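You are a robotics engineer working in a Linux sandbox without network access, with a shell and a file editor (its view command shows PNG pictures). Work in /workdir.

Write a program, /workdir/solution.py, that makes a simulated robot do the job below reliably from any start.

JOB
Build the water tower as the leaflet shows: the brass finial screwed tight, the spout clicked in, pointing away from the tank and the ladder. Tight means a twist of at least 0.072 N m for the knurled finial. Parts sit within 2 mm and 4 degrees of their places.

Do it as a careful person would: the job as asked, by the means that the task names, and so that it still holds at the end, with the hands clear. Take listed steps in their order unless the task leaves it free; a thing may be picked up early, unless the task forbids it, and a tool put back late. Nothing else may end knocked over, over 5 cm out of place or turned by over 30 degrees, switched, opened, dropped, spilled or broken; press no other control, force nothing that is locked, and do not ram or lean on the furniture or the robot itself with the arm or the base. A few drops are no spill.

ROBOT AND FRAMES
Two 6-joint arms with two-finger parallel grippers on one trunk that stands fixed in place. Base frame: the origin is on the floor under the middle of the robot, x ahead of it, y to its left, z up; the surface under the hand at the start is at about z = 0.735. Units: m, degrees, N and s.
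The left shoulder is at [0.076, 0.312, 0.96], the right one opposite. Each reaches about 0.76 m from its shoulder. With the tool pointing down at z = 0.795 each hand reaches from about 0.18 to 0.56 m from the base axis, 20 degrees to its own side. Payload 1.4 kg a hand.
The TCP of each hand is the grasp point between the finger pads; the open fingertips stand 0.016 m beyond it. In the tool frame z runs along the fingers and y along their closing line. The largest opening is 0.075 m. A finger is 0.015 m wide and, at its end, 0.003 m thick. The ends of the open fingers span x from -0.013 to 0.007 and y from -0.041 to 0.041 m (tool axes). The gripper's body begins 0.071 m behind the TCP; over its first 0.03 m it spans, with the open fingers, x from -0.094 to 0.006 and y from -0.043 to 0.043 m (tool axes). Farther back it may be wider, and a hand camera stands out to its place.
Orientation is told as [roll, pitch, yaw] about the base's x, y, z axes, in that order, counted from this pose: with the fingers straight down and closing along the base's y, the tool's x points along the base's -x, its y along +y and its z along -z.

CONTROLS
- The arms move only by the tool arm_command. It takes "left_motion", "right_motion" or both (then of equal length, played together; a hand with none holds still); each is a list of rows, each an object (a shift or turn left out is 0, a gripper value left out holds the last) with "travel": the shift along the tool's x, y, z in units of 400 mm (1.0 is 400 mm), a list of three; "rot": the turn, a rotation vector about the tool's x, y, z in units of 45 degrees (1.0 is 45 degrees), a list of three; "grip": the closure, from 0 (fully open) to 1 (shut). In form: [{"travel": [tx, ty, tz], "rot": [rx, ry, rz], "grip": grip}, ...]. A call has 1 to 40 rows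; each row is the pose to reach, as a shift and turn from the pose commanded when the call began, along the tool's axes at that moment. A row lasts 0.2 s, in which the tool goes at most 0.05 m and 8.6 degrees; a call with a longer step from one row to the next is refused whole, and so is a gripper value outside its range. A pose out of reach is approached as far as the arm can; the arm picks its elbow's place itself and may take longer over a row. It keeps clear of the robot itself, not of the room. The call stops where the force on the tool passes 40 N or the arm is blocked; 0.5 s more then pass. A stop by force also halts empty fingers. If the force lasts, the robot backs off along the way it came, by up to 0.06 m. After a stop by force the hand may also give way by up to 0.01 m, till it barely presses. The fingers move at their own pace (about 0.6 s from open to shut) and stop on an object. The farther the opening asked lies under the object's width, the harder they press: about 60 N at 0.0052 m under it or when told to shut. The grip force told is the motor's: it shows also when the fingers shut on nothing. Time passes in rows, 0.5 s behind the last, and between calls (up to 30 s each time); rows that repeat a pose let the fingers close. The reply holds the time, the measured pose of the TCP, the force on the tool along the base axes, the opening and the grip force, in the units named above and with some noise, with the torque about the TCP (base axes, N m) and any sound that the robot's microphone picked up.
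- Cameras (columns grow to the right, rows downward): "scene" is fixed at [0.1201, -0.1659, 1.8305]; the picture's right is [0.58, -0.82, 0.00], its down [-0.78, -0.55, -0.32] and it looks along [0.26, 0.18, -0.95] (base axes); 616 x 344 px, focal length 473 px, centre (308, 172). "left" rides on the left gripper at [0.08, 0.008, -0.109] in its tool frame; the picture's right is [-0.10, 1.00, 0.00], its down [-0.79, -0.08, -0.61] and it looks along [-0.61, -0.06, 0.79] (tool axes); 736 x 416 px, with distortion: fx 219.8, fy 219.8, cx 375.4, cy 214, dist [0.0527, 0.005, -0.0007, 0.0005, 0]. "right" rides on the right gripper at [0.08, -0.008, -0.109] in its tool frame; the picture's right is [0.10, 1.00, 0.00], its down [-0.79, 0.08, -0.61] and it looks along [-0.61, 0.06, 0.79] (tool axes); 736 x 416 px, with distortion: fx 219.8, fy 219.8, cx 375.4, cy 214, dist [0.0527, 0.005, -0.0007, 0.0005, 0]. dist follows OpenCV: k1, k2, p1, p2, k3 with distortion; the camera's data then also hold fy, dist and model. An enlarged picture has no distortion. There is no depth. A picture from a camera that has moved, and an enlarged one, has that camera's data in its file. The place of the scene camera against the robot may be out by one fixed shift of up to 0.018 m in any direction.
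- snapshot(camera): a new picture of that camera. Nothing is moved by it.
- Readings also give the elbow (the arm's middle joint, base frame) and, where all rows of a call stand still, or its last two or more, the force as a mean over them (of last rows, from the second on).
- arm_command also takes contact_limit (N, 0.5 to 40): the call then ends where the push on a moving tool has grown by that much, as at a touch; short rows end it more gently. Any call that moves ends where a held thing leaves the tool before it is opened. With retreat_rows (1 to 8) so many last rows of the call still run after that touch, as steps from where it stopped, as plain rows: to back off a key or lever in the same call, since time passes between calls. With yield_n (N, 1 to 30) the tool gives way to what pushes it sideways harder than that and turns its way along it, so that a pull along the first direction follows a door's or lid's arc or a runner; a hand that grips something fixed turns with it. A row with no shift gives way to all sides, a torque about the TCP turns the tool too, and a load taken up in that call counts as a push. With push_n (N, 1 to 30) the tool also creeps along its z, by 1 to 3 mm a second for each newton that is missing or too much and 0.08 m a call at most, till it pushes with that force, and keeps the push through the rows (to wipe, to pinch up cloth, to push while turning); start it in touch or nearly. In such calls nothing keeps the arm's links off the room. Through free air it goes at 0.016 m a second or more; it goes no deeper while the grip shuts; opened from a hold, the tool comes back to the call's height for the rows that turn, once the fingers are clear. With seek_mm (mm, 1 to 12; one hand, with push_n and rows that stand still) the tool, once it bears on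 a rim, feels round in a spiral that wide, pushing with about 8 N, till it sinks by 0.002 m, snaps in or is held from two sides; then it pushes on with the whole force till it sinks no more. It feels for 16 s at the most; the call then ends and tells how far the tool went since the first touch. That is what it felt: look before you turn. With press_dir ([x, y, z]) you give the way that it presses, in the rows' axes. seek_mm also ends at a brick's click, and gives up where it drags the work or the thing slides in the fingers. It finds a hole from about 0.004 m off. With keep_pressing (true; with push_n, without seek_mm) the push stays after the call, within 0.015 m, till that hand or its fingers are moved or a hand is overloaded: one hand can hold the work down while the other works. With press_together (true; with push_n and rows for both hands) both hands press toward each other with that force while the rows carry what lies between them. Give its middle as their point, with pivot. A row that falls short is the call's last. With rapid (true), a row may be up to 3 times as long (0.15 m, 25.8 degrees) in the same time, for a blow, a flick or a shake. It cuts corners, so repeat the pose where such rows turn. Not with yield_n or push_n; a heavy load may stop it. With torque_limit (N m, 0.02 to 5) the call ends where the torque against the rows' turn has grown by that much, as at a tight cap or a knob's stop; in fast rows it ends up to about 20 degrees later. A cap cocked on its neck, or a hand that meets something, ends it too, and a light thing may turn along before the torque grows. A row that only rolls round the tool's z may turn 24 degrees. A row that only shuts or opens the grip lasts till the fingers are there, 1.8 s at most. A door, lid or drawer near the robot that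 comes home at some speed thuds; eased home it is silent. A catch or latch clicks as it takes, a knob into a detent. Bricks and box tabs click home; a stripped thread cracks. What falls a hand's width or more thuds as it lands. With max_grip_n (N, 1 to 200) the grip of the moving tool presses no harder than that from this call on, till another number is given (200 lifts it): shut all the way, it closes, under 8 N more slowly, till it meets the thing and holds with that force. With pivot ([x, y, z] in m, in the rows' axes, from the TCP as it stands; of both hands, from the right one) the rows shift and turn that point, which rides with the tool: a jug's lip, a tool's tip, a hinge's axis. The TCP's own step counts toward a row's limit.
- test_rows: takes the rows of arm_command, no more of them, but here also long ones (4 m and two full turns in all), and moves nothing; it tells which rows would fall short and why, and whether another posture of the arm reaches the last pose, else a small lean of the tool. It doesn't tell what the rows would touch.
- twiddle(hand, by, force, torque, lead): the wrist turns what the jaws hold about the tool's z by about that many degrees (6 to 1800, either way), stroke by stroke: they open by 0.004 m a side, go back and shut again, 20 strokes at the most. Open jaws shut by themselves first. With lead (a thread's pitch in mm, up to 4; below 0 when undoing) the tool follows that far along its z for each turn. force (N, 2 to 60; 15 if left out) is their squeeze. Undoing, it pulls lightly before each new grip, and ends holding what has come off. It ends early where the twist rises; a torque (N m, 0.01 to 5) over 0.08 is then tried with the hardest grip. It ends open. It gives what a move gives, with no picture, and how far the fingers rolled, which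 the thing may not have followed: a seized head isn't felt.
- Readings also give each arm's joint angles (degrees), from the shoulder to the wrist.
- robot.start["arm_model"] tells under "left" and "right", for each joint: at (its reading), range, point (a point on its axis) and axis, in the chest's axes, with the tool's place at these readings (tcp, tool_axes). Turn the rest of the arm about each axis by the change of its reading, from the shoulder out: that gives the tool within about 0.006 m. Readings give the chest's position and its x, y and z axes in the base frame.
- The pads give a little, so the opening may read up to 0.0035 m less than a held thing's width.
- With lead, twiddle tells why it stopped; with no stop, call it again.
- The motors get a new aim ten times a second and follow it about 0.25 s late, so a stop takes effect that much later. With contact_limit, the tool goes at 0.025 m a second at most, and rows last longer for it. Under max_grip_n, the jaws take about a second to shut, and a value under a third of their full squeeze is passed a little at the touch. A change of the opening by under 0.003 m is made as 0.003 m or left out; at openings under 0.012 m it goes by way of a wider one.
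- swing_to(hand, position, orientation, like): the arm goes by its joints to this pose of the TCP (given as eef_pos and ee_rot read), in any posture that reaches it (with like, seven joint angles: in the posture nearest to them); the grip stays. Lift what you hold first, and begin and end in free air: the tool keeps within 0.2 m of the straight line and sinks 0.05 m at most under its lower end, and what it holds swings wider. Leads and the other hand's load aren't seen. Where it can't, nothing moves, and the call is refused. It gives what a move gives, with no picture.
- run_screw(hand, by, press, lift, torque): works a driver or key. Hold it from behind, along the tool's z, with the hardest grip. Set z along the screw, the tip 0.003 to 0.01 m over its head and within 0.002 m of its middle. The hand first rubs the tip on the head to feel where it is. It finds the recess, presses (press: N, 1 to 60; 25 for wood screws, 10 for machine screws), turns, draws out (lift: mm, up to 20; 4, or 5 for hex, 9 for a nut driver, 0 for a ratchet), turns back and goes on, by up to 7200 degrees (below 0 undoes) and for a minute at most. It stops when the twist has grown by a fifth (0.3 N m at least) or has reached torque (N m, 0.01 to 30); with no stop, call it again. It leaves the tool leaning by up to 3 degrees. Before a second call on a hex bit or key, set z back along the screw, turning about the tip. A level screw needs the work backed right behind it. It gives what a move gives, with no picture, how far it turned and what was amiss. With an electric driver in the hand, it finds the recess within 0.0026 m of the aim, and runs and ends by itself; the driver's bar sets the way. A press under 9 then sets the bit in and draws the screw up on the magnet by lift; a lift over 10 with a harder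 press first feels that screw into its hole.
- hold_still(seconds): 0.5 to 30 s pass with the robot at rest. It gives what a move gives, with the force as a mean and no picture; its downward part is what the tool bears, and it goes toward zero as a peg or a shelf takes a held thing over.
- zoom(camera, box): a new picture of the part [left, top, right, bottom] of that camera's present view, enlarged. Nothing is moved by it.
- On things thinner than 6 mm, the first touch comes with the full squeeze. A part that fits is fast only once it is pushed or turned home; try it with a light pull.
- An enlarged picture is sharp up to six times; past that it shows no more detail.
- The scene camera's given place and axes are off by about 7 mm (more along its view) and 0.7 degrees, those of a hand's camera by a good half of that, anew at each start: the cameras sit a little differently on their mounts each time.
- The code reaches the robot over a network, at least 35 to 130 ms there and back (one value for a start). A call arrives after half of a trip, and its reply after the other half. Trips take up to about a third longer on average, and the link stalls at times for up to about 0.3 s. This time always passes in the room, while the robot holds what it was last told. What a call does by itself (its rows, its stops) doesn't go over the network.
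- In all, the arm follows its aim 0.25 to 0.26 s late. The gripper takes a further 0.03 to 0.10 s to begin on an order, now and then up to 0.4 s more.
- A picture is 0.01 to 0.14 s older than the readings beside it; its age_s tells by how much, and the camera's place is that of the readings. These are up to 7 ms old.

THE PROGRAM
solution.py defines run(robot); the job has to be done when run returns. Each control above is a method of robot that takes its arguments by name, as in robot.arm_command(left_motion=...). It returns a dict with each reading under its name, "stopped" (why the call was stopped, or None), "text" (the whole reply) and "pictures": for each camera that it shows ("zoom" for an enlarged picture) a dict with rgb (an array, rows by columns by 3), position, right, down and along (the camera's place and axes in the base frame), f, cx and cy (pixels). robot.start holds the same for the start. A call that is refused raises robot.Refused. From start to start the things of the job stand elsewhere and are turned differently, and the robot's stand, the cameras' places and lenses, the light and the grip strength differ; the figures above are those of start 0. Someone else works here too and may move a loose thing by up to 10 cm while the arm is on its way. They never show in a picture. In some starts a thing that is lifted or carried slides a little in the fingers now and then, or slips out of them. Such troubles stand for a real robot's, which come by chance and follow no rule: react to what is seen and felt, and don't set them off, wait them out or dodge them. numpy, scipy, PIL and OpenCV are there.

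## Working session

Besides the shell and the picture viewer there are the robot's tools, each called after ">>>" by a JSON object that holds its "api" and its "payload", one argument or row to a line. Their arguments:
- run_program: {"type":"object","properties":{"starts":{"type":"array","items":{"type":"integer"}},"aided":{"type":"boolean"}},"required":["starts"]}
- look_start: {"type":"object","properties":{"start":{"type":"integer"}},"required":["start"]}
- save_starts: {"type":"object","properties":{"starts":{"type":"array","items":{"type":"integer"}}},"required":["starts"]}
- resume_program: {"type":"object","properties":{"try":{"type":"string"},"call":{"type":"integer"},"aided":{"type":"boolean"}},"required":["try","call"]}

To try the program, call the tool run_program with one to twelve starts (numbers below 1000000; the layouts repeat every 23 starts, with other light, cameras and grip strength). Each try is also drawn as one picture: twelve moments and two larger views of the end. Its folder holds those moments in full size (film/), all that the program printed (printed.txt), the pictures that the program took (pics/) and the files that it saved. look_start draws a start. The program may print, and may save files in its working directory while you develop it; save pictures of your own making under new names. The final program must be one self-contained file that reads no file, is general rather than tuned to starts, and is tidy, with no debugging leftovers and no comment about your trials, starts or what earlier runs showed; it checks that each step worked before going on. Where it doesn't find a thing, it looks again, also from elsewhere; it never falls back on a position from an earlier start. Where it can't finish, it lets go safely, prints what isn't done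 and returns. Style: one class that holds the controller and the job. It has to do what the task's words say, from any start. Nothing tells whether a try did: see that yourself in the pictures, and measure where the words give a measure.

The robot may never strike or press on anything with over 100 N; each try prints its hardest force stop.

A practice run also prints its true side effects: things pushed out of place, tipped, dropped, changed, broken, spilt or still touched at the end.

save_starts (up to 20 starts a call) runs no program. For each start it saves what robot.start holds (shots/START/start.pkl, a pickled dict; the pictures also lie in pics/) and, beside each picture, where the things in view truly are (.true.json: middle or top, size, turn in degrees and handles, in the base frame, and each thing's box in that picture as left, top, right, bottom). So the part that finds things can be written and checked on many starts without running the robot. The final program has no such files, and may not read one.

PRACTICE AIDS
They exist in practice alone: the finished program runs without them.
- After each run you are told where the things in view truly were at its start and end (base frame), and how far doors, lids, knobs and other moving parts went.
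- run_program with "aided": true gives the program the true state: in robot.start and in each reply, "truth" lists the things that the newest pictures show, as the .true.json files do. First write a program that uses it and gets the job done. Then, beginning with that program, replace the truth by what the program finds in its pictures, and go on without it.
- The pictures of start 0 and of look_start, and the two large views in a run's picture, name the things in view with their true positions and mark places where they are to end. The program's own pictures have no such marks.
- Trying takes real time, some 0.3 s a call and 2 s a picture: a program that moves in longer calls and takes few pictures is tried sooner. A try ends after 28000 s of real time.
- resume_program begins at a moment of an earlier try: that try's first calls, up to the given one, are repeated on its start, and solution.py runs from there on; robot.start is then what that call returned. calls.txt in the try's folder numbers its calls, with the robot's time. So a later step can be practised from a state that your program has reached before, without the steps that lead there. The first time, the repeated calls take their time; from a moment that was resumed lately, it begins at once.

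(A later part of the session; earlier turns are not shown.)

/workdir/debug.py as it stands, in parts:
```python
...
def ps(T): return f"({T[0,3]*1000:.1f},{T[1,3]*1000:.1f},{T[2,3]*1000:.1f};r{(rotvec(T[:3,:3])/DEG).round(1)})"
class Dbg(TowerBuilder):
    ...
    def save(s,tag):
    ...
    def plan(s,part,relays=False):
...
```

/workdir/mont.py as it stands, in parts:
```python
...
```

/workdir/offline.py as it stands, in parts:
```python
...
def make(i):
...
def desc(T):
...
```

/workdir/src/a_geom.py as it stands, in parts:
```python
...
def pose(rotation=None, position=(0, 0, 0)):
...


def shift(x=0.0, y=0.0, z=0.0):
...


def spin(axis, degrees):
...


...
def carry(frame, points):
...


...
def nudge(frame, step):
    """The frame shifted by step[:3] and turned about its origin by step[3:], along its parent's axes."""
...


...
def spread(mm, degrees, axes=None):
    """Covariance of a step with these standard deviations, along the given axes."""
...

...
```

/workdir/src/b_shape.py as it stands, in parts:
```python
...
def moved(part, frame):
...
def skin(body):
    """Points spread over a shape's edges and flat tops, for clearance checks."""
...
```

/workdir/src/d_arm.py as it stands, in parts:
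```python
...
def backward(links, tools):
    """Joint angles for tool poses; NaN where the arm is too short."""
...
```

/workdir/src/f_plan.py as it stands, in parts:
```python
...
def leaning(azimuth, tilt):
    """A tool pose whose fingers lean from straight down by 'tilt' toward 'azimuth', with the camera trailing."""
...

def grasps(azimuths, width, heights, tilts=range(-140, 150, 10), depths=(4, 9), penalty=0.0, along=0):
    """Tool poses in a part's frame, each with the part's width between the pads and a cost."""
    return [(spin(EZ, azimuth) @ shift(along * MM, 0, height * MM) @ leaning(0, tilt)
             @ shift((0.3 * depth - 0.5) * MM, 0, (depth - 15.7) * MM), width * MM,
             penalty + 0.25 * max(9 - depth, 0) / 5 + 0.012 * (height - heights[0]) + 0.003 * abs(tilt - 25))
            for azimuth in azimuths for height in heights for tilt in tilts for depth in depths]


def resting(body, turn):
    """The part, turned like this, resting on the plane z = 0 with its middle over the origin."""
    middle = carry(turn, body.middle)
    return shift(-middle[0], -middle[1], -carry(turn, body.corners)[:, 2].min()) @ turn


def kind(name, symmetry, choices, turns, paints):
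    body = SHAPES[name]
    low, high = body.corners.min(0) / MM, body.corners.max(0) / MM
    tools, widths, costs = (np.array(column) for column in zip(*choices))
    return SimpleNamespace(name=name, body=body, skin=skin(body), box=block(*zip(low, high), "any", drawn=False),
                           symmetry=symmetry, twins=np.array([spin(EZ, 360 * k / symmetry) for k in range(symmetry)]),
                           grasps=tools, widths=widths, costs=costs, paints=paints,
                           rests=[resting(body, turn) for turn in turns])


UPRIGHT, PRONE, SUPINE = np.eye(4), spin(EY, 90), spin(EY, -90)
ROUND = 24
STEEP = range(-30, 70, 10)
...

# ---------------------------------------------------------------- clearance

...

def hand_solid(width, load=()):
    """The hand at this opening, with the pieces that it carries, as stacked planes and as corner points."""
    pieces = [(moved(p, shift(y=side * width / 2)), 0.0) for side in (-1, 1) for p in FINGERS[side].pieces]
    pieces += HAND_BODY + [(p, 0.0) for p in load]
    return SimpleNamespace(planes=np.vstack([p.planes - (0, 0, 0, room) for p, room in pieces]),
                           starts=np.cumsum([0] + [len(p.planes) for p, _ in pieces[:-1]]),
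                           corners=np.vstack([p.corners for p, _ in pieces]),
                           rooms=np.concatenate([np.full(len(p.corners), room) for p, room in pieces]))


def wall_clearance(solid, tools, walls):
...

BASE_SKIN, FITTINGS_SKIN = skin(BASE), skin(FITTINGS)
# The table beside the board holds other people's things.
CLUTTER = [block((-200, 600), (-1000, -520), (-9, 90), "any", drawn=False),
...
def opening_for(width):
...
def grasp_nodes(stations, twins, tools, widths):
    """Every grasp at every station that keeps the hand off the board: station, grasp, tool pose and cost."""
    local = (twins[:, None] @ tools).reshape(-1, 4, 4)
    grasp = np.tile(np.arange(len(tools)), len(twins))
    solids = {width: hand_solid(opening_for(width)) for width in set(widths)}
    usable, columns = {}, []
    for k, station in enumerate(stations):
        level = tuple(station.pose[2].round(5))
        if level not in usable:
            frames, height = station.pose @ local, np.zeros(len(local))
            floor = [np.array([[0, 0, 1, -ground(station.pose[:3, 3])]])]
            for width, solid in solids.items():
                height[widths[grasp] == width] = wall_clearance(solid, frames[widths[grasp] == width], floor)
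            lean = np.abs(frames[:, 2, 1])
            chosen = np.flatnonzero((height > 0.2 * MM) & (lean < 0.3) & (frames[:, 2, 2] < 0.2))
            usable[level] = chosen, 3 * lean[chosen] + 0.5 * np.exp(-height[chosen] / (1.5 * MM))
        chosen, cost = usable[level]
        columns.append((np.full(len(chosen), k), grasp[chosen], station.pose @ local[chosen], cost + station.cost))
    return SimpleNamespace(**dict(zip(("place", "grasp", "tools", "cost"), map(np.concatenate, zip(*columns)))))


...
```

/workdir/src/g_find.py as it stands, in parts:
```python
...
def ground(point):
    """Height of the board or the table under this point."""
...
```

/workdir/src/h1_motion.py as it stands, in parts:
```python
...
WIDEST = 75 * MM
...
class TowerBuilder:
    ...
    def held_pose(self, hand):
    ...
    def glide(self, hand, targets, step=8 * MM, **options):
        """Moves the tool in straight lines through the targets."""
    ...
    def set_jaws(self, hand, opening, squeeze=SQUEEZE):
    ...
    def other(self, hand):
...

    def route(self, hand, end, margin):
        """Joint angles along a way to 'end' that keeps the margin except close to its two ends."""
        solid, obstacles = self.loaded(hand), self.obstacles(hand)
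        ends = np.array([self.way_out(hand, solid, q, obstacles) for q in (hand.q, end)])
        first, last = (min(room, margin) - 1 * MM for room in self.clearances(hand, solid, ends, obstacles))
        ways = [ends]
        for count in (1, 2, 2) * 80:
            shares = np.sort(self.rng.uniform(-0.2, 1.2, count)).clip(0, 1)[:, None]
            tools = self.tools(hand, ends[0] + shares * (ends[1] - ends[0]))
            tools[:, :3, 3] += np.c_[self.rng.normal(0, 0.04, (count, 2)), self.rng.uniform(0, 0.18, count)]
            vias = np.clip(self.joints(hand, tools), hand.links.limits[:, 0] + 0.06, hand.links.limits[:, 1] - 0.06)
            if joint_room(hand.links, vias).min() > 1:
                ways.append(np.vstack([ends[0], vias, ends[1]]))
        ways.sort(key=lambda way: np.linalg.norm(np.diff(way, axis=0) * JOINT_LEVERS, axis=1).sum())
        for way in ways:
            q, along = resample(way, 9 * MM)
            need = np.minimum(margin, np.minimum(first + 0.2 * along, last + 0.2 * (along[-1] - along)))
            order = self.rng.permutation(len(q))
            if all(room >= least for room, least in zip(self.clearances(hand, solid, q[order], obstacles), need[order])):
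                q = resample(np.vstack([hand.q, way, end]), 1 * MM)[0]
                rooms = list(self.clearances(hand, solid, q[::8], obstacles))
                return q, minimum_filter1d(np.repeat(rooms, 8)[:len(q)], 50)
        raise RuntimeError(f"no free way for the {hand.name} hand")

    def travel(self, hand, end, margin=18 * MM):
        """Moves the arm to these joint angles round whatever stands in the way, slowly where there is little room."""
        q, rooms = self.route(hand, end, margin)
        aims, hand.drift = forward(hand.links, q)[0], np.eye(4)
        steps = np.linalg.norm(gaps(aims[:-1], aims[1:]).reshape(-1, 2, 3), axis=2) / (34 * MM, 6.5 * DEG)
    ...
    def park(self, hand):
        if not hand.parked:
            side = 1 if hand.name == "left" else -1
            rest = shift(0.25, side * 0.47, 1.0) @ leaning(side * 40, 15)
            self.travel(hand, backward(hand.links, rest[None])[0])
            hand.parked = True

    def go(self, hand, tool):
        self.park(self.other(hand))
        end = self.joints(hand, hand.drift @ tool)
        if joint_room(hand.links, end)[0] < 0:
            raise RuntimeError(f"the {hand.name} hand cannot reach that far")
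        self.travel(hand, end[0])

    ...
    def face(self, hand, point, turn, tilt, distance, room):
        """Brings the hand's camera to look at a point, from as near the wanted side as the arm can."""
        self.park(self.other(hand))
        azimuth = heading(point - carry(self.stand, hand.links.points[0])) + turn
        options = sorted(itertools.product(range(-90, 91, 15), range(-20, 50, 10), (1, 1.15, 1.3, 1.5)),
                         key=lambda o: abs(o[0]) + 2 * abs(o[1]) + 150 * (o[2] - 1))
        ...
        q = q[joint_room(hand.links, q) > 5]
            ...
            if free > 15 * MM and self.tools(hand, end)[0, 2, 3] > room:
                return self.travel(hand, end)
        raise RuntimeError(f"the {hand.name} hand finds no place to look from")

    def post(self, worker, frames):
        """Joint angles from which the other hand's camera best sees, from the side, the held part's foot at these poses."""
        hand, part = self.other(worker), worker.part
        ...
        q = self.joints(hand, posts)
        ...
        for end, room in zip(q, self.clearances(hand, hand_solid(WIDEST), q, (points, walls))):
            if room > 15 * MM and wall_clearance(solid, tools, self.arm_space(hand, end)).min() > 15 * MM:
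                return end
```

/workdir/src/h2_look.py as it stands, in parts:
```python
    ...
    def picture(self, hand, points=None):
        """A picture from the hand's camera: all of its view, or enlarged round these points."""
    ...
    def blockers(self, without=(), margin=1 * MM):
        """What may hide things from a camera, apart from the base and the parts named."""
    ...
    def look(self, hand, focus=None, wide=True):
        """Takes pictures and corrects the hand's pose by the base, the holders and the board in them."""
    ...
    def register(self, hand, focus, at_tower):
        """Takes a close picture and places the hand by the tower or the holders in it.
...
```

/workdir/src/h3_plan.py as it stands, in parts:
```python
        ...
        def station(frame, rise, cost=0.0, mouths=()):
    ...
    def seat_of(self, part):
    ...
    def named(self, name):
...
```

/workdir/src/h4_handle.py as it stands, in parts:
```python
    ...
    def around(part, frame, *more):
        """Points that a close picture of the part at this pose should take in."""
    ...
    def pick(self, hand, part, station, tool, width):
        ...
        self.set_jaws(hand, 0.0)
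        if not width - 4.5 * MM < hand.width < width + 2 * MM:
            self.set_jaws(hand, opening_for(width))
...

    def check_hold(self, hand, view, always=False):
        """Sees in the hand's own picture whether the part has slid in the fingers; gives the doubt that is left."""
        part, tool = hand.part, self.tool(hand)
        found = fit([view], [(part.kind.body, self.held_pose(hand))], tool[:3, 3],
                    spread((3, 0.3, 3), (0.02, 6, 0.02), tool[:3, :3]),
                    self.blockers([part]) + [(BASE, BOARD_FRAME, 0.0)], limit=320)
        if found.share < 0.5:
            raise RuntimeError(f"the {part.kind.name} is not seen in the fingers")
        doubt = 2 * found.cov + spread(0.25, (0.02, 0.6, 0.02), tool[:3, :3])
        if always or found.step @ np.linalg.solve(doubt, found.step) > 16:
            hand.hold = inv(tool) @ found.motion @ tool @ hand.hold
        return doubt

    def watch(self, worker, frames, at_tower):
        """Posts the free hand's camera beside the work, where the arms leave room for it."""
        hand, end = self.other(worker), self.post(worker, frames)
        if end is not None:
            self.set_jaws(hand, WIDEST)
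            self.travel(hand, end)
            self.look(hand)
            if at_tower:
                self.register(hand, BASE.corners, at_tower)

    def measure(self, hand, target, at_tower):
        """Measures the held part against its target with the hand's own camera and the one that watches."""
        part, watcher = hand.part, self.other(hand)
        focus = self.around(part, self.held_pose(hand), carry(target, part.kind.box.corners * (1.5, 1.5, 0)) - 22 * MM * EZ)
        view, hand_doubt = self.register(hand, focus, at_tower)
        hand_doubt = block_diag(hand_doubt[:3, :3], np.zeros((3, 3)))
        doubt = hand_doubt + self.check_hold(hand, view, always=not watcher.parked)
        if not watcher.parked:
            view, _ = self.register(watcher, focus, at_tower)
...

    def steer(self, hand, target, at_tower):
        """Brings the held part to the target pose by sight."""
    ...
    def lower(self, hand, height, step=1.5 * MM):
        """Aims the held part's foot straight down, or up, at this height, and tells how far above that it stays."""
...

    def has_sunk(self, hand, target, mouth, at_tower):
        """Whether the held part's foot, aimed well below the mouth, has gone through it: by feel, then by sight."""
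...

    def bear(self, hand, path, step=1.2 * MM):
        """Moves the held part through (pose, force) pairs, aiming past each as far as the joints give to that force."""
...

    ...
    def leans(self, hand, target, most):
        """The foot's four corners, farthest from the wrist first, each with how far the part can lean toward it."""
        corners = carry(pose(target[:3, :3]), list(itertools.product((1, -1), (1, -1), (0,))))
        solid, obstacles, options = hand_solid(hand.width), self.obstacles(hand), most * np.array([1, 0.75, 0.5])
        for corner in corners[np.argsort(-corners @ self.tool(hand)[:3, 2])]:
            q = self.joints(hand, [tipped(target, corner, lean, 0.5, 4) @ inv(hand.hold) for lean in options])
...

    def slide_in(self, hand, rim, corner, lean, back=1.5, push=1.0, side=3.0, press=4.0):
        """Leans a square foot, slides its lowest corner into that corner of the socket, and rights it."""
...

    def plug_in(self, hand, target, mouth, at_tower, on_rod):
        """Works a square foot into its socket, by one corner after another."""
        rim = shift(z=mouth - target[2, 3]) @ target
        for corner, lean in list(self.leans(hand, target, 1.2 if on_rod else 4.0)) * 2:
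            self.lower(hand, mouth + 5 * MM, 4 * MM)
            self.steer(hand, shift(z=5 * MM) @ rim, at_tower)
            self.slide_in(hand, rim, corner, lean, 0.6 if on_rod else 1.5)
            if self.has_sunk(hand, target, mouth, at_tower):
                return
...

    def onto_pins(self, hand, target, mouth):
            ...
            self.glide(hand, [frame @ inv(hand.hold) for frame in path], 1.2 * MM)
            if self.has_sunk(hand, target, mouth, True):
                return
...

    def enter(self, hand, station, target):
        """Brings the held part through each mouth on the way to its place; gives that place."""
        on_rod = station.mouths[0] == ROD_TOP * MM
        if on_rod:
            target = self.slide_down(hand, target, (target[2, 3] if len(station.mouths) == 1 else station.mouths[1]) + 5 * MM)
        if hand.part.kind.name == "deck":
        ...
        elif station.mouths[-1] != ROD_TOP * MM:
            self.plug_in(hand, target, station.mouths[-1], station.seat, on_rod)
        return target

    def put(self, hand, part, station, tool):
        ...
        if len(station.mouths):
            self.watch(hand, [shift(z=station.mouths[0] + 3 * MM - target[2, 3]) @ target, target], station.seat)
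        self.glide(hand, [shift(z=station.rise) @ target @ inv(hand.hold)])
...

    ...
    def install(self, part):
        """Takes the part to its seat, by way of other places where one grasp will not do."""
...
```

View /workdir/view/a.png

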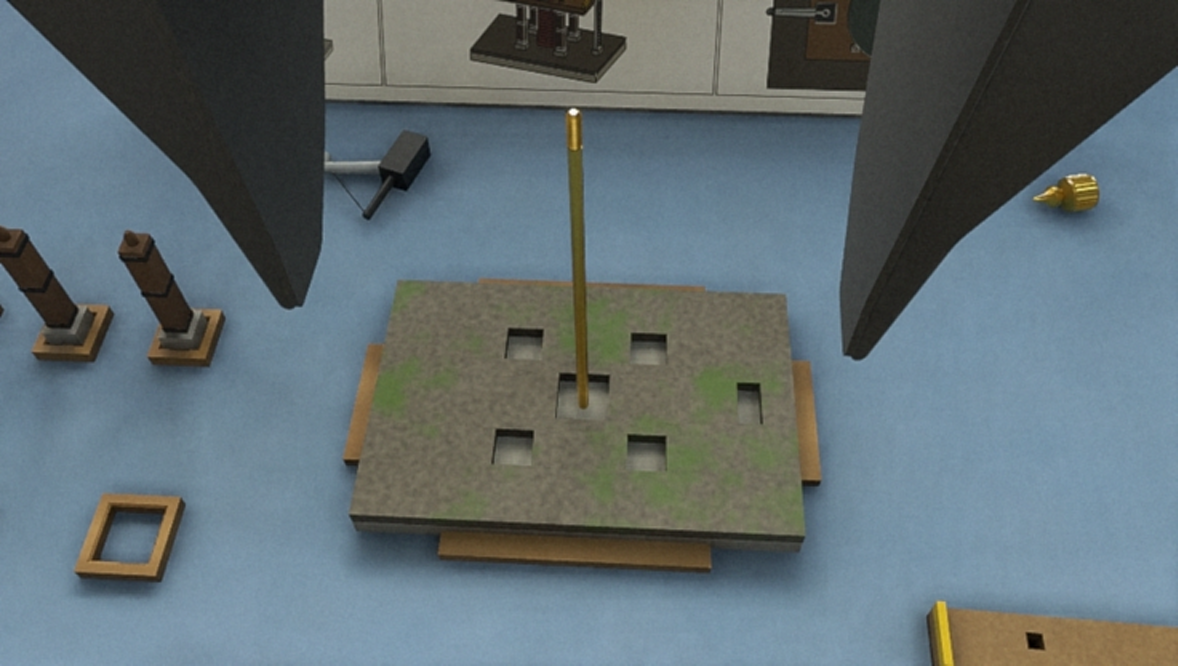

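```bash
cd /workdir && rm -rf src_bak1 && cp -r src src_bak3 && python3 - <<'EOF'
import re
def sub(f,a,b,n=1):
    s=open(f).read(); assert s.count(a)>=1,(f,a); open(f,'w').write(s.replace(a,b,n))
f='src/h1_motion.py'
sub(f,'''        for count in (1, 2, 2) * 80:
            shares = np.sort(self.rng.uniform(-0.2, 1.2, count)).clip(0, 1)[:, None]
            tools = self.tools(hand, ends[0] + shares * (ends[1] - ends[0]))
            tools[:, :3, 3] += np.c_[self.rng.normal(0, 0.04, (count, 2)), self.rng.uniform(0, 0.18, count)]
''','''        for count, aside, back in ((1, 0.04, 0), (2, 0.04, 0), (2, 0.04, 0), (1, 0.09, 0.12), (2, 0.06, 0.12)) * 80:
            shares = np.sort(self.rng.uniform(-0.2, 1.2, count)).clip(0, 1)[:, None]
            tools = self.tools(hand, ends[0] + shares * (ends[1] - ends[0]))
            tools[:, :3, 3] += np.c_[self.rng.normal(0, aside, (count, 2)), self.rng.uniform(0, 0.18 - back, count)]
            tools[:, :3, 3] -= tools[:, :3, 2] * self.rng.uniform(0, back, (count, 1))
''')
sub(f,'''    def post(self, worker, frames):
        """Joint angles from which the other hand's camera best sees, from the side, the held part's foot at these poses."""''',
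'''    def posts(self, worker, frames):
        """Postures from which the other hand's camera sees the held part's foot at these poses, the best first."""''')
sub(f,'''> 15 * MM:
                return end
''','''> 15 * MM:
                yield end
''')
f='src/f_plan.py'
sub(f,'''            lean = np.abs(frames[:, 2, 1])
            chosen = np.flatnonzero((height > 0.2 * MM) & (lean < 0.3) & (frames[:, 2, 2] < 0.2))
            usable[level] = chosen, 3 * lean[chosen] + 0.5 * np.exp(-height[chosen] / (1.5 * MM))
''','''            lean, belly = np.abs(frames[:, 2, 1]), wall_clearance(FINGERLESS, frames, floor)
            chosen = np.flatnonzero((height > 0.2 * MM) & (lean < 0.3) & (frames[:, 2, 2] < 0.2))
            usable[level] = chosen, (3 * lean[chosen] + 0.5 * np.exp(-height[chosen] / (1.5 * MM))
                                     + 2 * np.exp(-belly[chosen] / (4 * MM)))
''')
sub(f,'''def hand_solid(width, load=()):
    """The hand at this opening, with the pieces that it carries, as stacked planes and as corner points."""
    pieces = [(moved(p, shift(y=side * width / 2)), 0.0) for side in (-1, 1) for p in FINGERS[side].pieces]
''','''def hand_solid(width, load=(), sides=(-1, 1)):
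    """The hand at this opening, with the pieces that it carries, as stacked planes and as corner points."""
    pieces = [(moved(p, shift(y=side * width / 2)), 0.0) for side in sides for p in FINGERS[side].pieces]
''')
sub(f,'''BASE_SKIN, FITTINGS_SKIN = skin(BASE), skin(FITTINGS)
''','''def on_rod(frame):
    """Whether a part at this pose is threaded on the rod."""
    return np.linalg.norm(frame[:2, 3]) < 6 * MM and frame[2, 3] < (ROD_TOP + 1) * MM and frame[2, 2] > 0.9


BASE_SKIN, FITTINGS_SKIN, FINGERLESS = skin(BASE), skin(FITTINGS), hand_solid(0, sides=())
''')
f='src/h4_handle.py'
s=open(f).read()
a=s.index('    def check_hold'); b=s.index('    def measure')
s=s[:a]+'''    def check_hold(self, hand, view, always=False):
        """Sees in the hand's own picture whether the part has slid in the fingers; gives the doubt that is left."""
        part, tool = hand.part, self.tool(hand)
        axes = np.kron(np.eye(2), tool[:3, :3])
        for far in (1, 2.5):
            found = fit([view], [(part.kind.body, self.held_pose(hand))], tool[:3, 3],
                        spread((3 * far, 0.4, 3 * far), (0.3, 6 * far, 0.3), tool[:3, :3]),
                        self.blockers([part]) + [(BASE, BOARD_FRAME, 0.0)], limit=320)
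            if found.share > 0.5 and found.count > 15:
                sliding = axes @ np.diag([1, 1, 1, 0, 1, 0]) @ axes.T
                step = sliding @ found.step
                doubt = 2 * sliding @ found.cov @ sliding + spread(0.25, (0.02, 0.6, 0.02), tool[:3, :3])
                if always or step @ np.linalg.solve(doubt, step) > 16:
                    hand.hold = inv(tool) @ nudge(tool, step) @ hand.hold
                return doubt
        return spread((1.5, 0.3, 1.5), (0.02, 3, 0.02), tool[:3, :3])

    def watch(self, worker, frames, at_tower):
        """Posts the free hand's camera beside the work, where the arms leave room for it."""
        hand = self.other(worker)
        for end in itertools.islice(self.posts(worker, frames), 0, 15, 3):
            way = self.route(hand, end)
            if way:
                self.set_jaws(hand, WIDEST)
                self.travel(hand, way)
                self.look(hand)
                if at_tower:
                    self.register(hand, BASE.corners, at_tower)
                return

'''+s[b:]
a=s.index('    def has_sunk'); b=s.index('    def bear')
s=s[:a]+'''    def has_sunk(self, hand, mouth):
        """Whether the held part's foot, aimed well below the mouth, has gone through it and not slid in the fingers."""
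        part, hold, height = hand.part, hand.hold, self.held_pose(hand)[2, 3]
        if height > mouth - 3 * MM:
            return False
        self.glide(hand, [self.tool(hand)])
        tool = self.tool(hand)
        self.check_hold(hand, (self.picture(hand, self.around(part, tool @ hold)), tool @ hand.mount))
        return height + (tool @ (hand.hold - hold))[2, 3] < mouth - 3 * MM

'''+s[b:]
s=s.replace("if self.has_sunk(hand, target, mouth, at_tower):","if self.has_sunk(hand, mouth):").replace("if self.has_sunk(hand, target, mouth, True):","if self.has_sunk(hand, mouth):")
s=s.replace('''farthest from the wrist first''','''nearest to the wrist first''').replace("corners[np.argsort(-corners @","corners[np.argsort(corners @")
s=s.replace("back=1.5, push=1.0, side=3.0, press=4.0","back, push=0.6, side=2.5, press=3.2")
s=s.replace('''    def plug_in(self, hand, target, mouth, at_tower, on_rod):
        """Works a square foot into its socket, by one corner after another."""
        rim = shift(z=mouth - target[2, 3]) @ target
        for corner, lean in list(self.leans(hand, target, 1.2 if on_rod else 4.0)) * 2:
''','''    def plug_in(self, hand, target, mouth, at_tower):
        """Works a square foot into its socket, by one corner after another."""
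        rim = shift(z=mouth - target[2, 3]) @ target
        corners = list(self.leans(hand, target, 1.2 if on_rod(target) else 4.0))
        for corner, lean in (corners + corners[:2]) * 2:
''').replace("0.6 if on_rod else 1.5)","1.0 if on_rod(target) else 2.4)")
s=s.replace('''        on_rod = station.mouths[0] == ROD_TOP * MM
        if on_rod:
''','''        if on_rod(target):
''').replace("station.seat, on_rod)","station.seat)")
open(f,'w').write(s)
f='src/h1_motion.py'
sub(f,'''    def route(self, hand, end, margin):
        """Joint angles along a way to 'end' that keeps the margin except close to its two ends."""''','''    def route(self, hand, end, margin=18 * MM):
        """Joint angles along a way to 'end' that keeps the margin except close to its ends, and the room on the way."""''')
sub(f,'''        raise RuntimeError(f"no free way for the {hand.name} hand")

    def travel(self, hand, end, margin=18 * MM):
        """Moves the arm to these joint angles round whatever stands in the way, slowly where there is little room."""
        q, rooms = self.route(hand, end, margin)
''','''        return None

    def travel(self, hand, way):
        """Moves the arm along a route, slowly where there is little room."""
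        if way is None:
            raise RuntimeError(f"no free way for the {hand.name} hand")
        q, rooms = way
''')
sub(f,"self.travel(hand, backward(hand.links, rest[None])[0])","end = backward(hand.links, rest[None])[0]\n            self.travel(hand, self.route(hand, end) or self.route(hand, end, 7 * MM))")
sub(f,"self.travel(hand, end[0])","self.travel(hand, self.route(hand, end[0]) or self.route(hand, end[0], 9 * MM))")
sub(f,"return self.travel(hand, end)","return self.travel(hand, self.route(hand, end))")
EOF
sed -i 's/e=b.post(h,\(\[shift(z=st.mouths\[0\]+3\*MM-tg\[2,3\])@tg,tg\]\))/e=next(b.posts(h,\1),None)/' t17.py
cat > exp3.py <<'EOF'
from debug import *
def fin(b):
    t=[x for x in getattr(b.robot,'truth',[]) if 'finial' in x['name']]
    return t and (t[0]['centre'],t[0]['yaw'],t[0]['tilt'])
class Exp(Dbg):
    def enter(s,h,station,target):
        if h.part.kind.name!='finial': return super().enter(h,station,target)
        s.lower(h,(ROD_TOP+4)*MM)
        s.steer(h,shift(z=(ROD_TOP+4)*MM-target[2,3])@target,True)
        s.save('hover'); print('hover',s.robot.n,desc(s.tool(h)),ps(s.held_pose(h)),fin(s))
        for z in (1,-1,-3,-5):
            s.lower(h,(ROD_TOP+z)*MM); print(z,ps(s.held_pose(h)),h.force); s.measure(h,target,True); print('  ',ps(s.held_pose(h)),fin(s))
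        s.save('down')
        raise RuntimeError('end')
EOF
cat > solution.py <<'EOF'
import sys; sys.path.insert(0,'/workdir')
from exp3 import *
def run(robot):
    b=Exp(robot)
    try: b.install(b.named('finial'))
    except Exception: traceback.print_exc(limit=-3,file=sys.stdout)
    b.save('end')
EOF
cp runs/013_start8/states/0577_end.pkl resume.pkl
python3 offline.py "[0,3,5,8,10]" finial ladder spout
```

```text
0 [ 0.415 -0.12 ] finial r:az-78/t-30>az-15/t60 h14 (0s) | ladder r:az90/t50>az90/t50 w14 h35 (0s) | spout l:az-151/t30>az-120/t30 w4@-89,265 l:az-120/t-30>az-90/t60 w4@-55,215 r:az90/t50>az-0/t50 w4 h44 (4s)
3 [ 0.515 -0.02 ] finial r:az-25/t40>az150/t-50 h16 (0s) | ladder l:az0/t50>az0/t50 w3 h93 (0s) | spout l:az66/t-30>az-90/t60 w4@-55,215 l:az0/t50>az-90/t50 w12 h26 (1s)
5 [ 0.415 -0.02 ] finial r:az-68/t-20>az45/t70 h12 (1s) | ladder r:az90/t50>az90/t50 w14 h35 (1s) | spout l:az5/t40>az90/t-50 w4@-55,215 r:az90/t50>az0/t50 w4 h44 (2s)
8 [ 0.465 -0.02 ] finial r:az-21/t30>az-60/t30@-45,-199 r:az-60/t-20>az45/t70 h12 (9s) | ladder l:az0/t40>az0/t40 w3 h90 (1s) | spout r:az37/t10>az90/t10 w4@-108,-150 l:az-90/t40>az90/t-50 w4@-55,215 l:az-0/t40>az-90/t40 w12 h27 (4s)
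10 [ 0.465 -0.12 ] finial r:az72/t-20>az45/t70 h12 (1s) | ladder r:az90/t50>az90/t50 w14 h35 (0s) | spout l:az-91/t40>az90/t-50 w4@-55,215 l:az-0/t50>az-90/t50 w12 h26 (1s)
```

>>> {"api": "resume_program", "payload": {
  "try": "013_start8",
  "call": 577,
  "aided": true
}}

```text
start 8: the program ran to its end; ended at 818 s after 20 calls; force stops 0; side effects: none; picture: runs/015_start8/film.png
truly, at the start (base frame, m): boarded pipe shaft middle [0.383, 0.153, 0.775], turned 89.0 degrees; timber leg middle [0.49, 0.27, 0.778], turned -90.0 degrees; timber leg middle [0.49, 0.225, 0.778], turned -90.0 degrees; timber leg middle [0.49, 0.18, 0.778], turned -90.0 degrees; timber leg middle [0.49, 0.135, 0.778], turned -90.0 degrees; plank deck middle [0.342, -0.183, 0.751], turned 51.0 degrees; stave tank middle [0.341, -0.35, 0.769], turned 3.0 degrees; conical roof middle [0.581, -0.291, 0.754], turned 116.0 degrees; ladder middle [0.41, 0.28, 0.79], turned -90.0 degrees; knurled finial middle [0.583, -0.165, 0.751], turned 69.0 degrees; filler spout middle [0.332, -0.014, 0.75], turned 127.0 degrees; tower base middle [0.465, -0.02, 0.822], turned -90.0 degrees; green club t-shirt middle [0.433, -0.68, 0.765], its own corners (two of the hem, then the upper outer ends) [[0.356, -0.659, 0.737], [0.422, -0.709, 0.74], [0.421, -0.766, 0.736], [0.378, -0.591, 0.736]], the middle of its top edge [0.532, -0.705, 0.744], 18% lying open; blue project board middle [0.56, -0.02, 0.742], turned -90.0 degrees
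truly, at the end (base frame, m): boarded pipe shaft middle [0.468, -0.018, 0.787], turned -3.0 degrees; timber leg middle [0.445, -0.041, 0.789], turned -92.0 degrees; timber leg middle [0.447, 0.005, 0.79], turned -92.0 degrees; timber leg middle [0.488, -0.042, 0.79], turned -1.0 degrees; timber leg middle [0.489, 0.004, 0.792], turned 178.0 degrees; plank deck middle [0.466, -0.02, 0.825], turned -92.0 degrees; stave tank middle [0.465, -0.02, 0.852], turned -28.0 degrees; conical roof middle [0.463, -0.021, 0.887], turned 135.0 degrees; ladder middle [0.41, 0.28, 0.79], turned -90.0 degrees; knurled finial middle [0.541, 0.097, 0.756], turned 138.0 degrees; filler spout middle [0.333, -0.014, 0.75], turned 127.0 degrees; tower base middle [0.466, -0.019, 0.826], turned -92.0 degrees; blue project board middle [0.56, -0.02, 0.742], turned -90.0 degrees; water tower leaflet middle [0.717, -0.02, 0.877], turned -90.0 degrees; blue lead middle [0.59, 0.521, 0.737]
   SOUND 597 heard: thud
Traceback (most recent call last):
  File "/workdir/debug.py", line 51, in play
    try: return super().play(hand,aims,**kw)
                ~~~~~~~~~~~~^^^^^^^^^^^^^^^^
RuntimeError: the right hand was stopped: stopped in row 17 (right hand): the held thing left the tool; the commanded pose is now the measured one
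```

```bash
cd /workdir && cut -c1-220 runs/015_start8/log.txt; ls runs/015_start8/fits runs/015_start8/states; cat runs/015_start8/calls.txt | tail -5
```

```text
[577] PLAN finial right take az69/t-10/l-15 (114.2,-157.8,7.3;r[-83.4 -58.  -84.4]) w15 0.2s
[578] travel l n24 lag [ 0.4 -1.1 -1.3 -0.3 -0.5 -0.6] F [ 1.1 -0.3 -1.3] w75.0 tcp [-212.3  479.8  253.2]
[579] set_jaws r n1 lag [ 2.3  1.5  0.7  0.2 -0.3  0.1] F [-0.5 -1.2 -1.5] w24.0 tcp [-20.4 -14.2 189.4]
[580] travel r n15 lag [ 0.3  2.4  1.8  0.4 -0.2 -0.1] F [ 5.2  2.9 -0.9] w21.2 tcp [ 104.4 -138.2   67.3]
[582]   fit look 0.25/371 [ 1.6 -0.6  0.4 -0.  -0.1 -0.1] sd [0.4 0.4 0.4 0.1 0.1 0.1]
[582]   fit look 0.63/334 [ 9.3  2.   6.5  0.1 -0.4  0. ] sd [0.9 0.7 0.5 0.2 0.2 0.2]
[582]   fit refit 0.84/183 [-4.3  2.   0.1 -0.4  0.5 -0.9] sd [0.2 0.1 0.4 0.3 0.6 0.2]
[582] PLAN finial right take az69/t0/l-15 (109.7,-155.8,7.5;r[-84.6 -57.8 -84.7]) w15 0.1s
[583] set_jaws r n1 lag [-0.6  1.3  0.2  0.1  0.  -0.1] F [3.4 2.  0.3] w21.2 tcp [  93.5 -140.8   59.4]
[584] travel r n7 lag [ 0.3  0.6 -0.1 -0.4  0.4 -0.1] F [ 6.7  2.8 -1.5] w21.2 tcp [  97.9 -143.6   66.2]
[586]   fit look 0.60/314 [ 1.8 -1.8  0.1  0.1  0.1 -0.1] sd [0.4 0.4 0.3 0.1 0.1 0.1]
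[586]   fit refit 0.86/180 [ 0.9 -1.1  0.6 -0.   0.2  0. ] sd [0.2 0.2 0.4 0.3 0.6 0.2]
[587] pick r n4 lag [ 0.4  0.7  3.6 -0.1 -0.3 -0.2] F [-0.4  0.3  1.2] w21.2 tcp [ 106.1 -147.3   41.3]
[588] pick r n4 lag [ 1.7 -0.   1.7 -0.1 -0.3 -0.1] F [-6.  -1.7  1.5] w21.2 tcp [ 110.9 -149.4   26. ]
[589]   fit look 0.00/0 [0. 0. 0. 0. 0. 0.] sd [0.6 0.7 0.7 0.1 0.1 0.1]
[589]   fit refit 0.84/161 [-0.7 -0.4 -0.4 -0.2  0.1 -0. ] sd [0.1 0.2 0.3 0.2 0.3 0.1]
[590] trim r n2 lag [ 1.  -0.1 -0.1 -0.2 -0.2 -0.1] F [ 7.   4.2 -1.4] w21.2 tcp [ 108.2 -149.9   21.4]
[591] trim r n1 lag [ 0.8  0.2 -1.2 -0.3 -0.3 -0.2] F [-2.6 -0.4 -0.3] w21.2 tcp [ 108.3 -149.6   21.4]
[592] trim r n1 lag [ 0.9  0.6 -1.3 -0.3 -0.3 -0.2] F [-4.4 -1.3 -0.4] w21.2 tcp [ 108.6 -149.4   22.2]
[593] set_jaws r n3 lag [ 3.4  0.9  2.2 -0.2 -0.8 -0.1] F [5.2 3.1 2.4] w12.4 tcp [ 111.1 -149.    25.6]
[594] pick r n4 lag [ 2.2  0.4 -1.4 -0.1 -0.5 -0.1] F [ 6.5  3.1 -2.9] w12.0 part (111.1,-157.4,23.5;r[-84.6 -58.1 -84.7])
[595]   fit look 0.00/0 [0. 0. 0. 0. 0. 0.] sd [0.6 0.7 0.7 0.1 0.1 0.1]
[595]   fit check_hold 0.82/141 [ 0.5 -1.9 -4.1  3.8 -1.5  1.4] sd [0.2 0.2 0.4 0.2 0.3 0.1]
[596] pick r n5 lag [ 1.9  0.3 -0.8 -0.1 -0.6  0.2] F [ 8.2  1.9 -0.8] w12.0 part (103.6,-155.2,53.4;r[-79.9 -56.4 -86.2])
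[596] PLAN finial right put az75/t86 (0.0,0.0,149.0;r[0. 0. 0.]) w15 0.1s
[597] travel r n21 lag [0. 0. 0. 0. 0. 0.] F [ 0.5  0.2 -0.9] w0.0 part (16.4,-8.8,190.8;r[ -2.5  -0.6 -92.4])
runs/015_start8/fits:
0582_001_look.jpg
0582_002_look.jpg
0582_003_refit.jpg
0586_004_refit.jpg
0589_005_look.jpg
0589_006_refit.jpg
0595_007_look.jpg
0595_008_check_hold.jpg

runs/015_start8/states:
0577_plan_finial.pkl
0582_plan_finial.pkl
0596_plan_finial.pkl
0597_end.pkl
593 809.5 s arm_command
594 810.9 s arm_command
595 811.0 s zoom
596 812.7 s arm_command
597 818.0 s arm_command
```

```bash
cd /workdir && python3 mont.py cols=2 gamma=1 runs/015_start8/fits/0586_004_refit.jpg runs/015_start8/fits/0589_006_refit.jpg runs/015_start8/fits/0595_008_check_hold.jpg runs/015_start8/fits/0582_002_look.jpg
```

```text
(no output)
```

View /workdir/view/a.png

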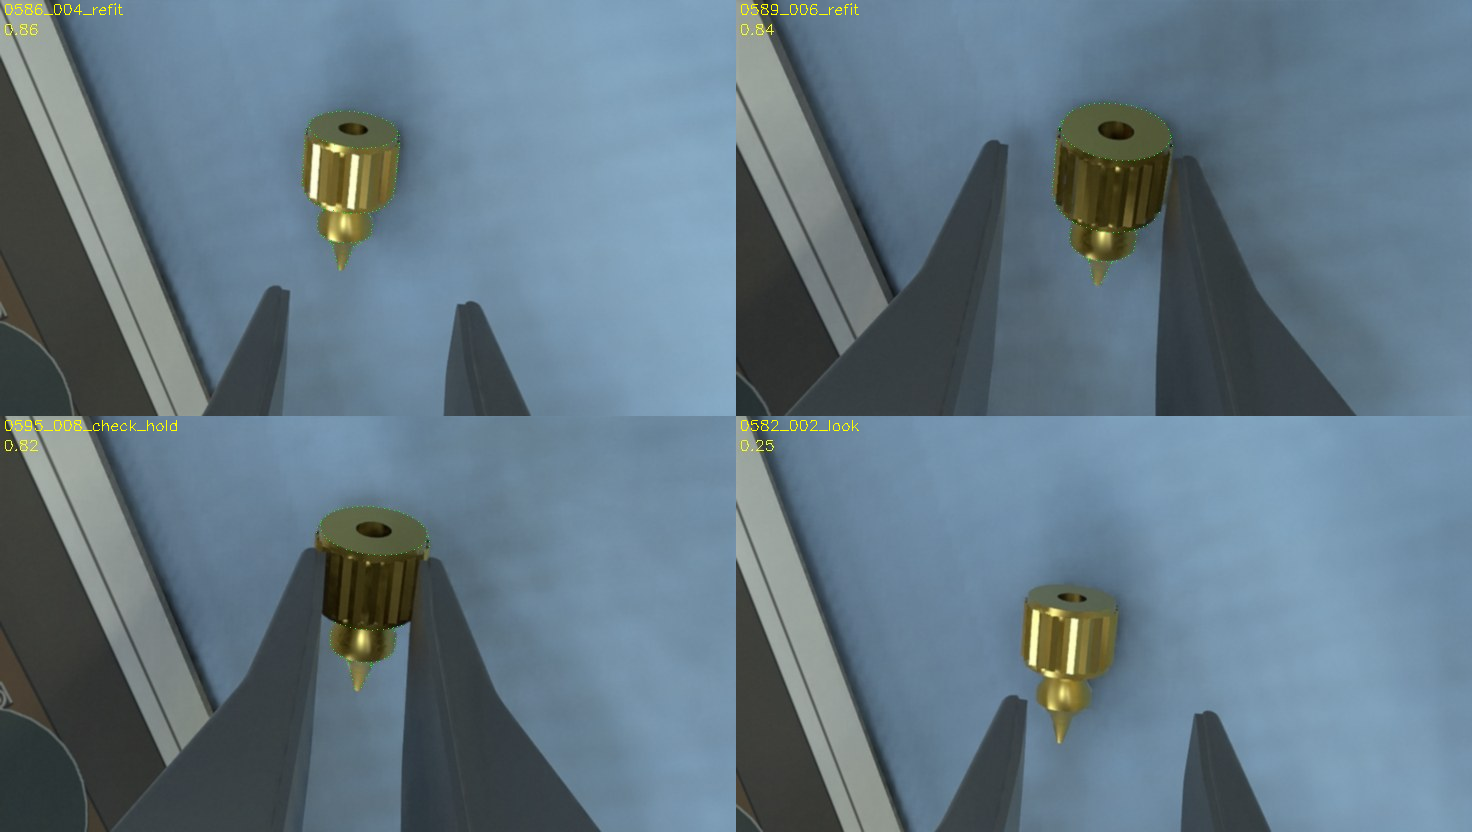

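```bash
cd /workdir && grep -h -A1 -E "set_jaws . n3" runs/013_start*/log.txt | grep set_jaws | sed -E 's/.*lag (\[[^]]*\]).* (w[0-9.]+).*/\2 \1/' | sort -k1.2n | cut -c1-60 | head -50
```

```text
w7.4 [ 0.3 -0.5  2.   0.  -0.5 -0.3]
w7.6 [ 0.3  0.4  0.1 -0.2 -0.2  0.1]
w7.6 [ 1.  -1.   0.2  0.1 -0.   0.1]
w7.6 [-0.4  0.2 -1.8  0.2 -0.   0.1]
w17.2 [ 0.5 -0.1  1.3  0.2  0.1  0.1]
w17.2 [ 1.  -1.1  0.4 -0.3  0.  -0.4]
w17.3 [-0.2  0.1 -0.5 -0.  -0.1 -0.1]
w17.3 [-0.2  1.1  0.5  0.  -0.3  0.4]
w17.6 [ 0.4 -0.1  0.1  0.2  0.   0. ]
w53.0 [ 0.5  0.3  0.1  0.2 -0.1  0.1]
w56.0 [ 1.   0.2  0.8  0.1 -0.7 -0. ]
w57.2 [ 1.2  1.3  1.2  0.5 -0.1 -0.3]
w57.2 [0.7 5.2 3.  1.1 0.1 0.2]
```

```bash
cd /workdir && python3 - <<'EOF'
def sub(f,a,b,n=1):
    s=open(f).read(); assert s.count(a)>=1,(f,a); open(f,'w').write(s.replace(a,b,n))
f='src/f_plan.py'
s=open(f).read()
a=s.index('def grasps('); b=s.index('def resting')
s=s[:a]+'''def bite(face, tool):
    """How far within the pads' outline the best covered of these points lies, in millimetres."""
    x, _, z = carry(inv(tool), face).T / MM
    return np.min([15.7 - z, 6.2 - x, 0.78 * (x + 7.4 + 0.805 * (15.7 - z))], axis=0).max()


def grasps(azimuths, width, face, heights, tilts, depths, penalty=0.0):
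    """Tool poses in a part's frame, each with the part's width between the pads, the face gripped and a cost.

    The face is given by its breadth, its lowest and its highest point, in millimetres.
    """
    grid = np.array(list(itertools.product(np.linspace(-0.5, 0.5, 5) * face[0], [0], np.linspace(*face[1:], 25)))) * MM
    out = []
    for azimuth, height, tilt, depth in itertools.product(azimuths, heights, tilts, depths):
        tool = shift(z=height * MM) @ leaning(0, tilt) @ shift((0.3 * depth - 0.5) * MM, 0, (depth - 15.7) * MM)
        firmness = bite(grid, tool)
        cost = penalty + 8 * np.exp(-firmness / 1.8) + 0.012 * (height - heights[0]) + 0.003 * abs(tilt - 25)
        if firmness > 3:
            out.append((spin(EZ, azimuth) @ tool, width * MM, carry(spin(EZ, azimuth), grid), cost + 0.02 * max(9 - depth, 0)))
    return out


'''+s[b:]
s=s.replace("tools, widths, costs = (np.array(column) for column in zip(*choices))","tools, widths, faces, costs = (np.array(column) for column in zip(*choices))")
s=s.replace("grasps=tools, widths=widths, costs=costs,","grasps=tools, widths=widths, faces=faces, costs=costs,")
a=s.index('STEEP = '); b=s.index('# ---------------------------------------------------------------- clearance')
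s=s[:a]+'''STEEP, ASLANT, ANY_TILT = range(-30, 70, 10), range(-100, 100, 5), range(-140, 150, 10)
KINDS = {k.name: k for k in [
    kind("shaft", 4, grasps([0], 18, (18, 1, 62), (40, 50), ASLANT, (5, 12)), [UPRIGHT, PRONE], ["red"]),
    kind("leg", 4, grasps([0], 8.4, (8.4, 12, 62), (28, 36, 44, 52), ASLANT, (4, 9)), [UPRIGHT, PRONE], ["brown", "grey"]),
    kind("deck", 1, grasps([90, -90], 58, (24, 0, 9), (5,), STEEP, (0, 1.5, 3, 7)), [UPRIGHT], ["tan", "yellow"]),
    kind("tank", ROUND, grasps([0], 54, (0, 0, 50), (25, 36), ASLANT[::2], (12,)), [UPRIGHT, PRONE], ["red"]),
    kind("roof", ROUND, grasps([0], 59, (0, 0, 8), (5,), STEEP, (0, 1.5, 3)), [UPRIGHT], ["green"]),
    kind("finial", ROUND, grasps([0], 15, (0, 1, 10), (5, 8), ANY_TILT, (1.5, 3.5, 5.2)), [UPRIGHT, PRONE], ["brass"]),
    kind("ladder", 2, grasps([90], 14, (3, 12, 92), (28, 40, 55), ASLANT[::2], (4, 9))
         + grasps([0], 3, (14, 12, 92), (28, 45, 65, 86), ASLANT[::2], (4, 9), 0.5), [UPRIGHT, spin(EX, 90)], ["white", "grey"]),
    kind("spout", 1, grasps([90, -90], 12, (12, 1, 24), (17,), range(-30, 90, 10), (2, 5))
         + grasps([0, 180], 3.9, (0, 24, 47), (37,), ANY_TILT, (1.5, 4), 0.5), [PRONE, SUPINE, UPRIGHT], ["black", "white"]),
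]}


'''+s[b:]
open(f,'w').write(s)
sub('src/h4_handle.py',"if not width - 4.5 * MM < hand.width < width + 2 * MM:","if not width - 3.5 * MM < hand.width < width + 2 * MM:")
EOF
cat > t23.py <<'EOF'
from offline import *
import offline
def sim(b,names):
    out=[]
    for p in b.parts:
        t=time.time(); s=''
        if p.kind.name in names:
          try:
            for k in range(5):
                h,st,T,w=b.plan(p); h.part=p; h.hold=inv(T)@p.pose; h.span=w
                bi=max(bite(f,inv(h.hold)) for f in [p.kind.faces[np.abs(p.kind.widths-w).argmin()]] for f in [carry(tw,f) for tw in p.kind.twins])
                fl=wall_clearance(hand_solid(opening_for(w)),T[None],[np.array([[0,0,1,-ground(p.pose[:3,3])]])])[0]/MM
                h2,st,T2,w=b.plan(p); h.part=None; p.pose=T2@h.hold
                s+=f" {h.name[0]}:{desc(T)}>{desc(T2)} b{bi:.1f} f{fl:.1f}"+(f" w{w*1000:.0f}" if p.kind.name in('ladder','spout') else '')+('' if st.seat else f"@{st.pose[0,3]*1000:.0f},{st.pose[1,3]*1000:.0f}")
                if st.seat: break
          except RuntimeError as e: s+=' FAIL '+str(e)
          out.append(f"{p.kind.name}{s} ({time.time()-t:.0f}s)")
        for h in b.hands.values(): h.part=None
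        p.pose=b.seat_of(p); p.fitted=True
    return out
for i in eval(sys.argv[1]):
    b=make(i); print(i,-b.stand[:2,3].round(3),' | '.join(sim(b,sys.argv[2:])),flush=True)
EOF
python3 t23.py "[0,3,5,8,10]" deck roof finial
```

```text
0 [ 0.415 -0.12 ] deck r:az-83/t10>az90/t10 b3.9 f4.0 (0s) | roof r:az67/t0>az-75/t0 b4.5 f3.5 (1s) | finial r:az-78/t-10>az60/t80 b3.8 f2.4 (1s)
3 [ 0.515 -0.02 ] deck r:az38/t0>az-60/t0 b5.5 f3.5@-78,-156 r:az-60/t-20>az-90/t-20 b5.8 f2.3 (3s) | roof FAIL no way to grasp the roof (7s) | finial r:az-25/t40>az150/t-50 b3.5 f1.9 (0s)
5 [ 0.415 -0.02 ] deck r:az-43/t10>az-75/t10 b5.4 f2.5@-21,-186 r:az105/t20>az90/t20 b3.8 f3.1 (5s) | roof r:az-6/t10>az30/t10 b4.5 f2.5 (1s) | finial r:az-68/t-10>az75/t80 b3.8 f2.4 (1s)
8 [ 0.465 -0.02 ] deck r:az51/t0>az105/t0 b5.5 f3.5@-27,-216 r:az-75/t20>az90/t20 b3.8 f3.1 (5s) | roof r:az-4/t20>az30/t20 b4.3 f1.5 (1s) | finial r:az-21/t30>az-60/t30 b3.1 f2.6@-27,-223 r:az-60/t-10>az-0/t80 b3.8 f2.9 (25s)
10 [ 0.465 -0.12 ] deck r:az58/t-20>az-90/t-20 b5.8 f2.3 (0s) | roof r:az-7/t20>az15/t20 b4.3 f1.5 (1s) | finial r:az72/t-10>az60/t80 b3.8 f2.4 (1s)
```

```bash
cd /workdir && python3 - <<'EOF'
def sub(f,a,b,n=1):
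    s=open(f).read(); assert s.count(a)>=1,(f,a); open(f,'w').write(s.replace(a,b,n))
f='src/f_plan.py'
sub(f,'grasps([0], 59, (0, 0, 8), (5,), STEEP, (0, 1.5, 3))','grasps([0], 59, (6, 0, 8), (5,), STEEP, (-1.5, -0.7, 0, 1, 2, 3))')
sub(f,'(24, 0, 9), (5,), STEEP, (0, 1.5, 3, 7))','(24, 0, 9), (5,), STEEP, (-1, 0, 1.5, 3, 7))')
sub(f,'(0, 0, 50)','(6, 0, 50)')
sub(f,'grasps([0], 15, (0, 1, 10), (5, 8), ANY_TILT, (1.5, 3.5, 5.2))','grasps([0], 15, (1, 1, 10), (5, 8), ANY_TILT, (1, 3, 5))')
EOF
python3 t23.py "[0,3,5,8,10]" roof finial
```

```text
0 [ 0.415 -0.12 ] roof r:az67/t0>az-75/t0 b5.0 f3.0 (3s) | finial r:az-78/t-20>az-0/t70 b5.2 f1.8 (1s)
3 [ 0.515 -0.02 ] roof r:az-0/t30>az30/t30 b4.1 f2.1 (1s) | finial r:az-25/t40>az150/t-50 b3.6 f2.4 (0s)
5 [ 0.415 -0.02 ] roof r:az-6/t20>az30/t20 b3.8 f3.1 (3s) | finial r:az-68/t-10>az-0/t80 b3.8 f2.8 (1s)
8 [ 0.465 -0.02 ] roof r:az11/t30>az30/t30 b4.1 f2.1 (2s) | finial r:az-21/t30>az-60/t30 b3.1 f3.1@-45,-199 r:az-60/t-20>az-0/t70 b5.2 f2.3 (22s)
10 [ 0.465 -0.12 ] roof r:az-7/t20>az30/t20 b3.8 f3.1 (3s) | finial r:az72/t-10>az60/t80 b3.8 f2.8 (1s)
```

>>> {"api": "resume_program", "payload": {
  "try": "013_start8",
  "call": 577,
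  "aided": true
}}

```text
start 8: the program ran to its end; ended at 896 s after 75 calls; force stops 0; side effects: tower finial is still touched; picture: runs/016_start8/film.png
truly, at the start (base frame, m): boarded pipe shaft middle [0.383, 0.153, 0.775], turned 89.0 degrees; timber leg middle [0.49, 0.27, 0.778], turned -90.0 degrees; timber leg middle [0.49, 0.225, 0.778], turned -90.0 degrees; timber leg middle [0.49, 0.18, 0.778], turned -90.0 degrees; timber leg middle [0.49, 0.135, 0.778], turned -90.0 degrees; plank deck middle [0.342, -0.183, 0.751], turned 51.0 degrees; stave tank middle [0.341, -0.35, 0.769], turned 3.0 degrees; conical roof middle [0.581, -0.291, 0.754], turned 116.0 degrees; ladder middle [0.41, 0.28, 0.79], turned -90.0 degrees; knurled finial middle [0.583, -0.165, 0.751], turned 69.0 degrees; filler spout middle [0.332, -0.014, 0.75], turned 127.0 degrees; tower base middle [0.465, -0.02, 0.822], turned -90.0 degrees; green club t-shirt middle [0.433, -0.68, 0.765], its own corners (two of the hem, then the upper outer ends) [[0.356, -0.659, 0.737], [0.422, -0.709, 0.74], [0.421, -0.766, 0.736], [0.378, -0.591, 0.736]], the middle of its top edge [0.532, -0.705, 0.744], 18% lying open; blue project board middle [0.56, -0.02, 0.742], turned -90.0 degrees
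truly, at the end (base frame, m): boarded pipe shaft middle [0.467, -0.018, 0.787], turned -3.0 degrees; timber leg middle [0.445, -0.041, 0.789], turned -92.0 degrees; timber leg middle [0.447, 0.005, 0.79], turned -92.0 degrees; timber leg middle [0.487, -0.042, 0.79], turned -1.0 degrees; timber leg middle [0.489, 0.004, 0.792], turned 178.0 degrees; plank deck middle [0.466, -0.02, 0.825], turned -92.0 degrees; stave tank middle [0.465, -0.02, 0.852], turned -29.0 degrees; conical roof middle [0.463, -0.021, 0.887], turned 135.0 degrees; ladder middle [0.41, 0.28, 0.79], turned -90.0 degrees; knurled finial middle [0.462, -0.021, 0.914], turned 157.0 degrees; filler spout middle [0.333, -0.014, 0.75], turned 127.0 degrees; tower base middle [0.466, -0.019, 0.826], turned -92.0 degrees; blue project board middle [0.56, -0.02, 0.742], turned -90.0 degrees; water tower leaflet middle [0.717, -0.02, 0.877], turned -90.0 degrees
hover 640 az-1/t80 (0.3,-0.5,160.3;r[ -0.4   0.1 179.2]) ([0.462, -0.022, 0.92], 158.0, 3)
1 (-0.3,-0.0,156.1;r[ -0.5  -0.  179.2]) [-0.1 -0.4  1.1]
   (-0.5,0.1,157.0;r[ -0.4   0.1 179.1]) ([0.461, -0.021, 0.917], 158.0, 3)
-1 (0.2,-0.7,154.1;r[ -0.5   0.  178.9]) [-1.3 -2.4  1.5]
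   (-0.2,-0.1,153.7;r[ -0.1  -0.1 178.8]) ([0.462, -0.022, 0.913], 157.0, 3)
-3 (-0.1,-0.1,153.6;r[ -0.2  -0.2 178.6]) [-2.4 -1.5  3.2]
   (-0.2,-0.1,153.7;r[ -0.1  -0.2 178.3]) ([0.462, -0.022, 0.913], 157.0, 3)
-5 (1.1,-0.0,153.6;r[ -0.7  -0.8 178.3]) [-3.5 -2.1  3.1]
   (-0.2,-0.0,153.8;r[  0.1  -0.8 178.2]) ([0.462, -0.021, 0.914], 157.0, 3)
Traceback (most recent call last):
  File "/workdir/exp3.py", line 14, in enter
    raise RuntimeError('end')
RuntimeError: end
```

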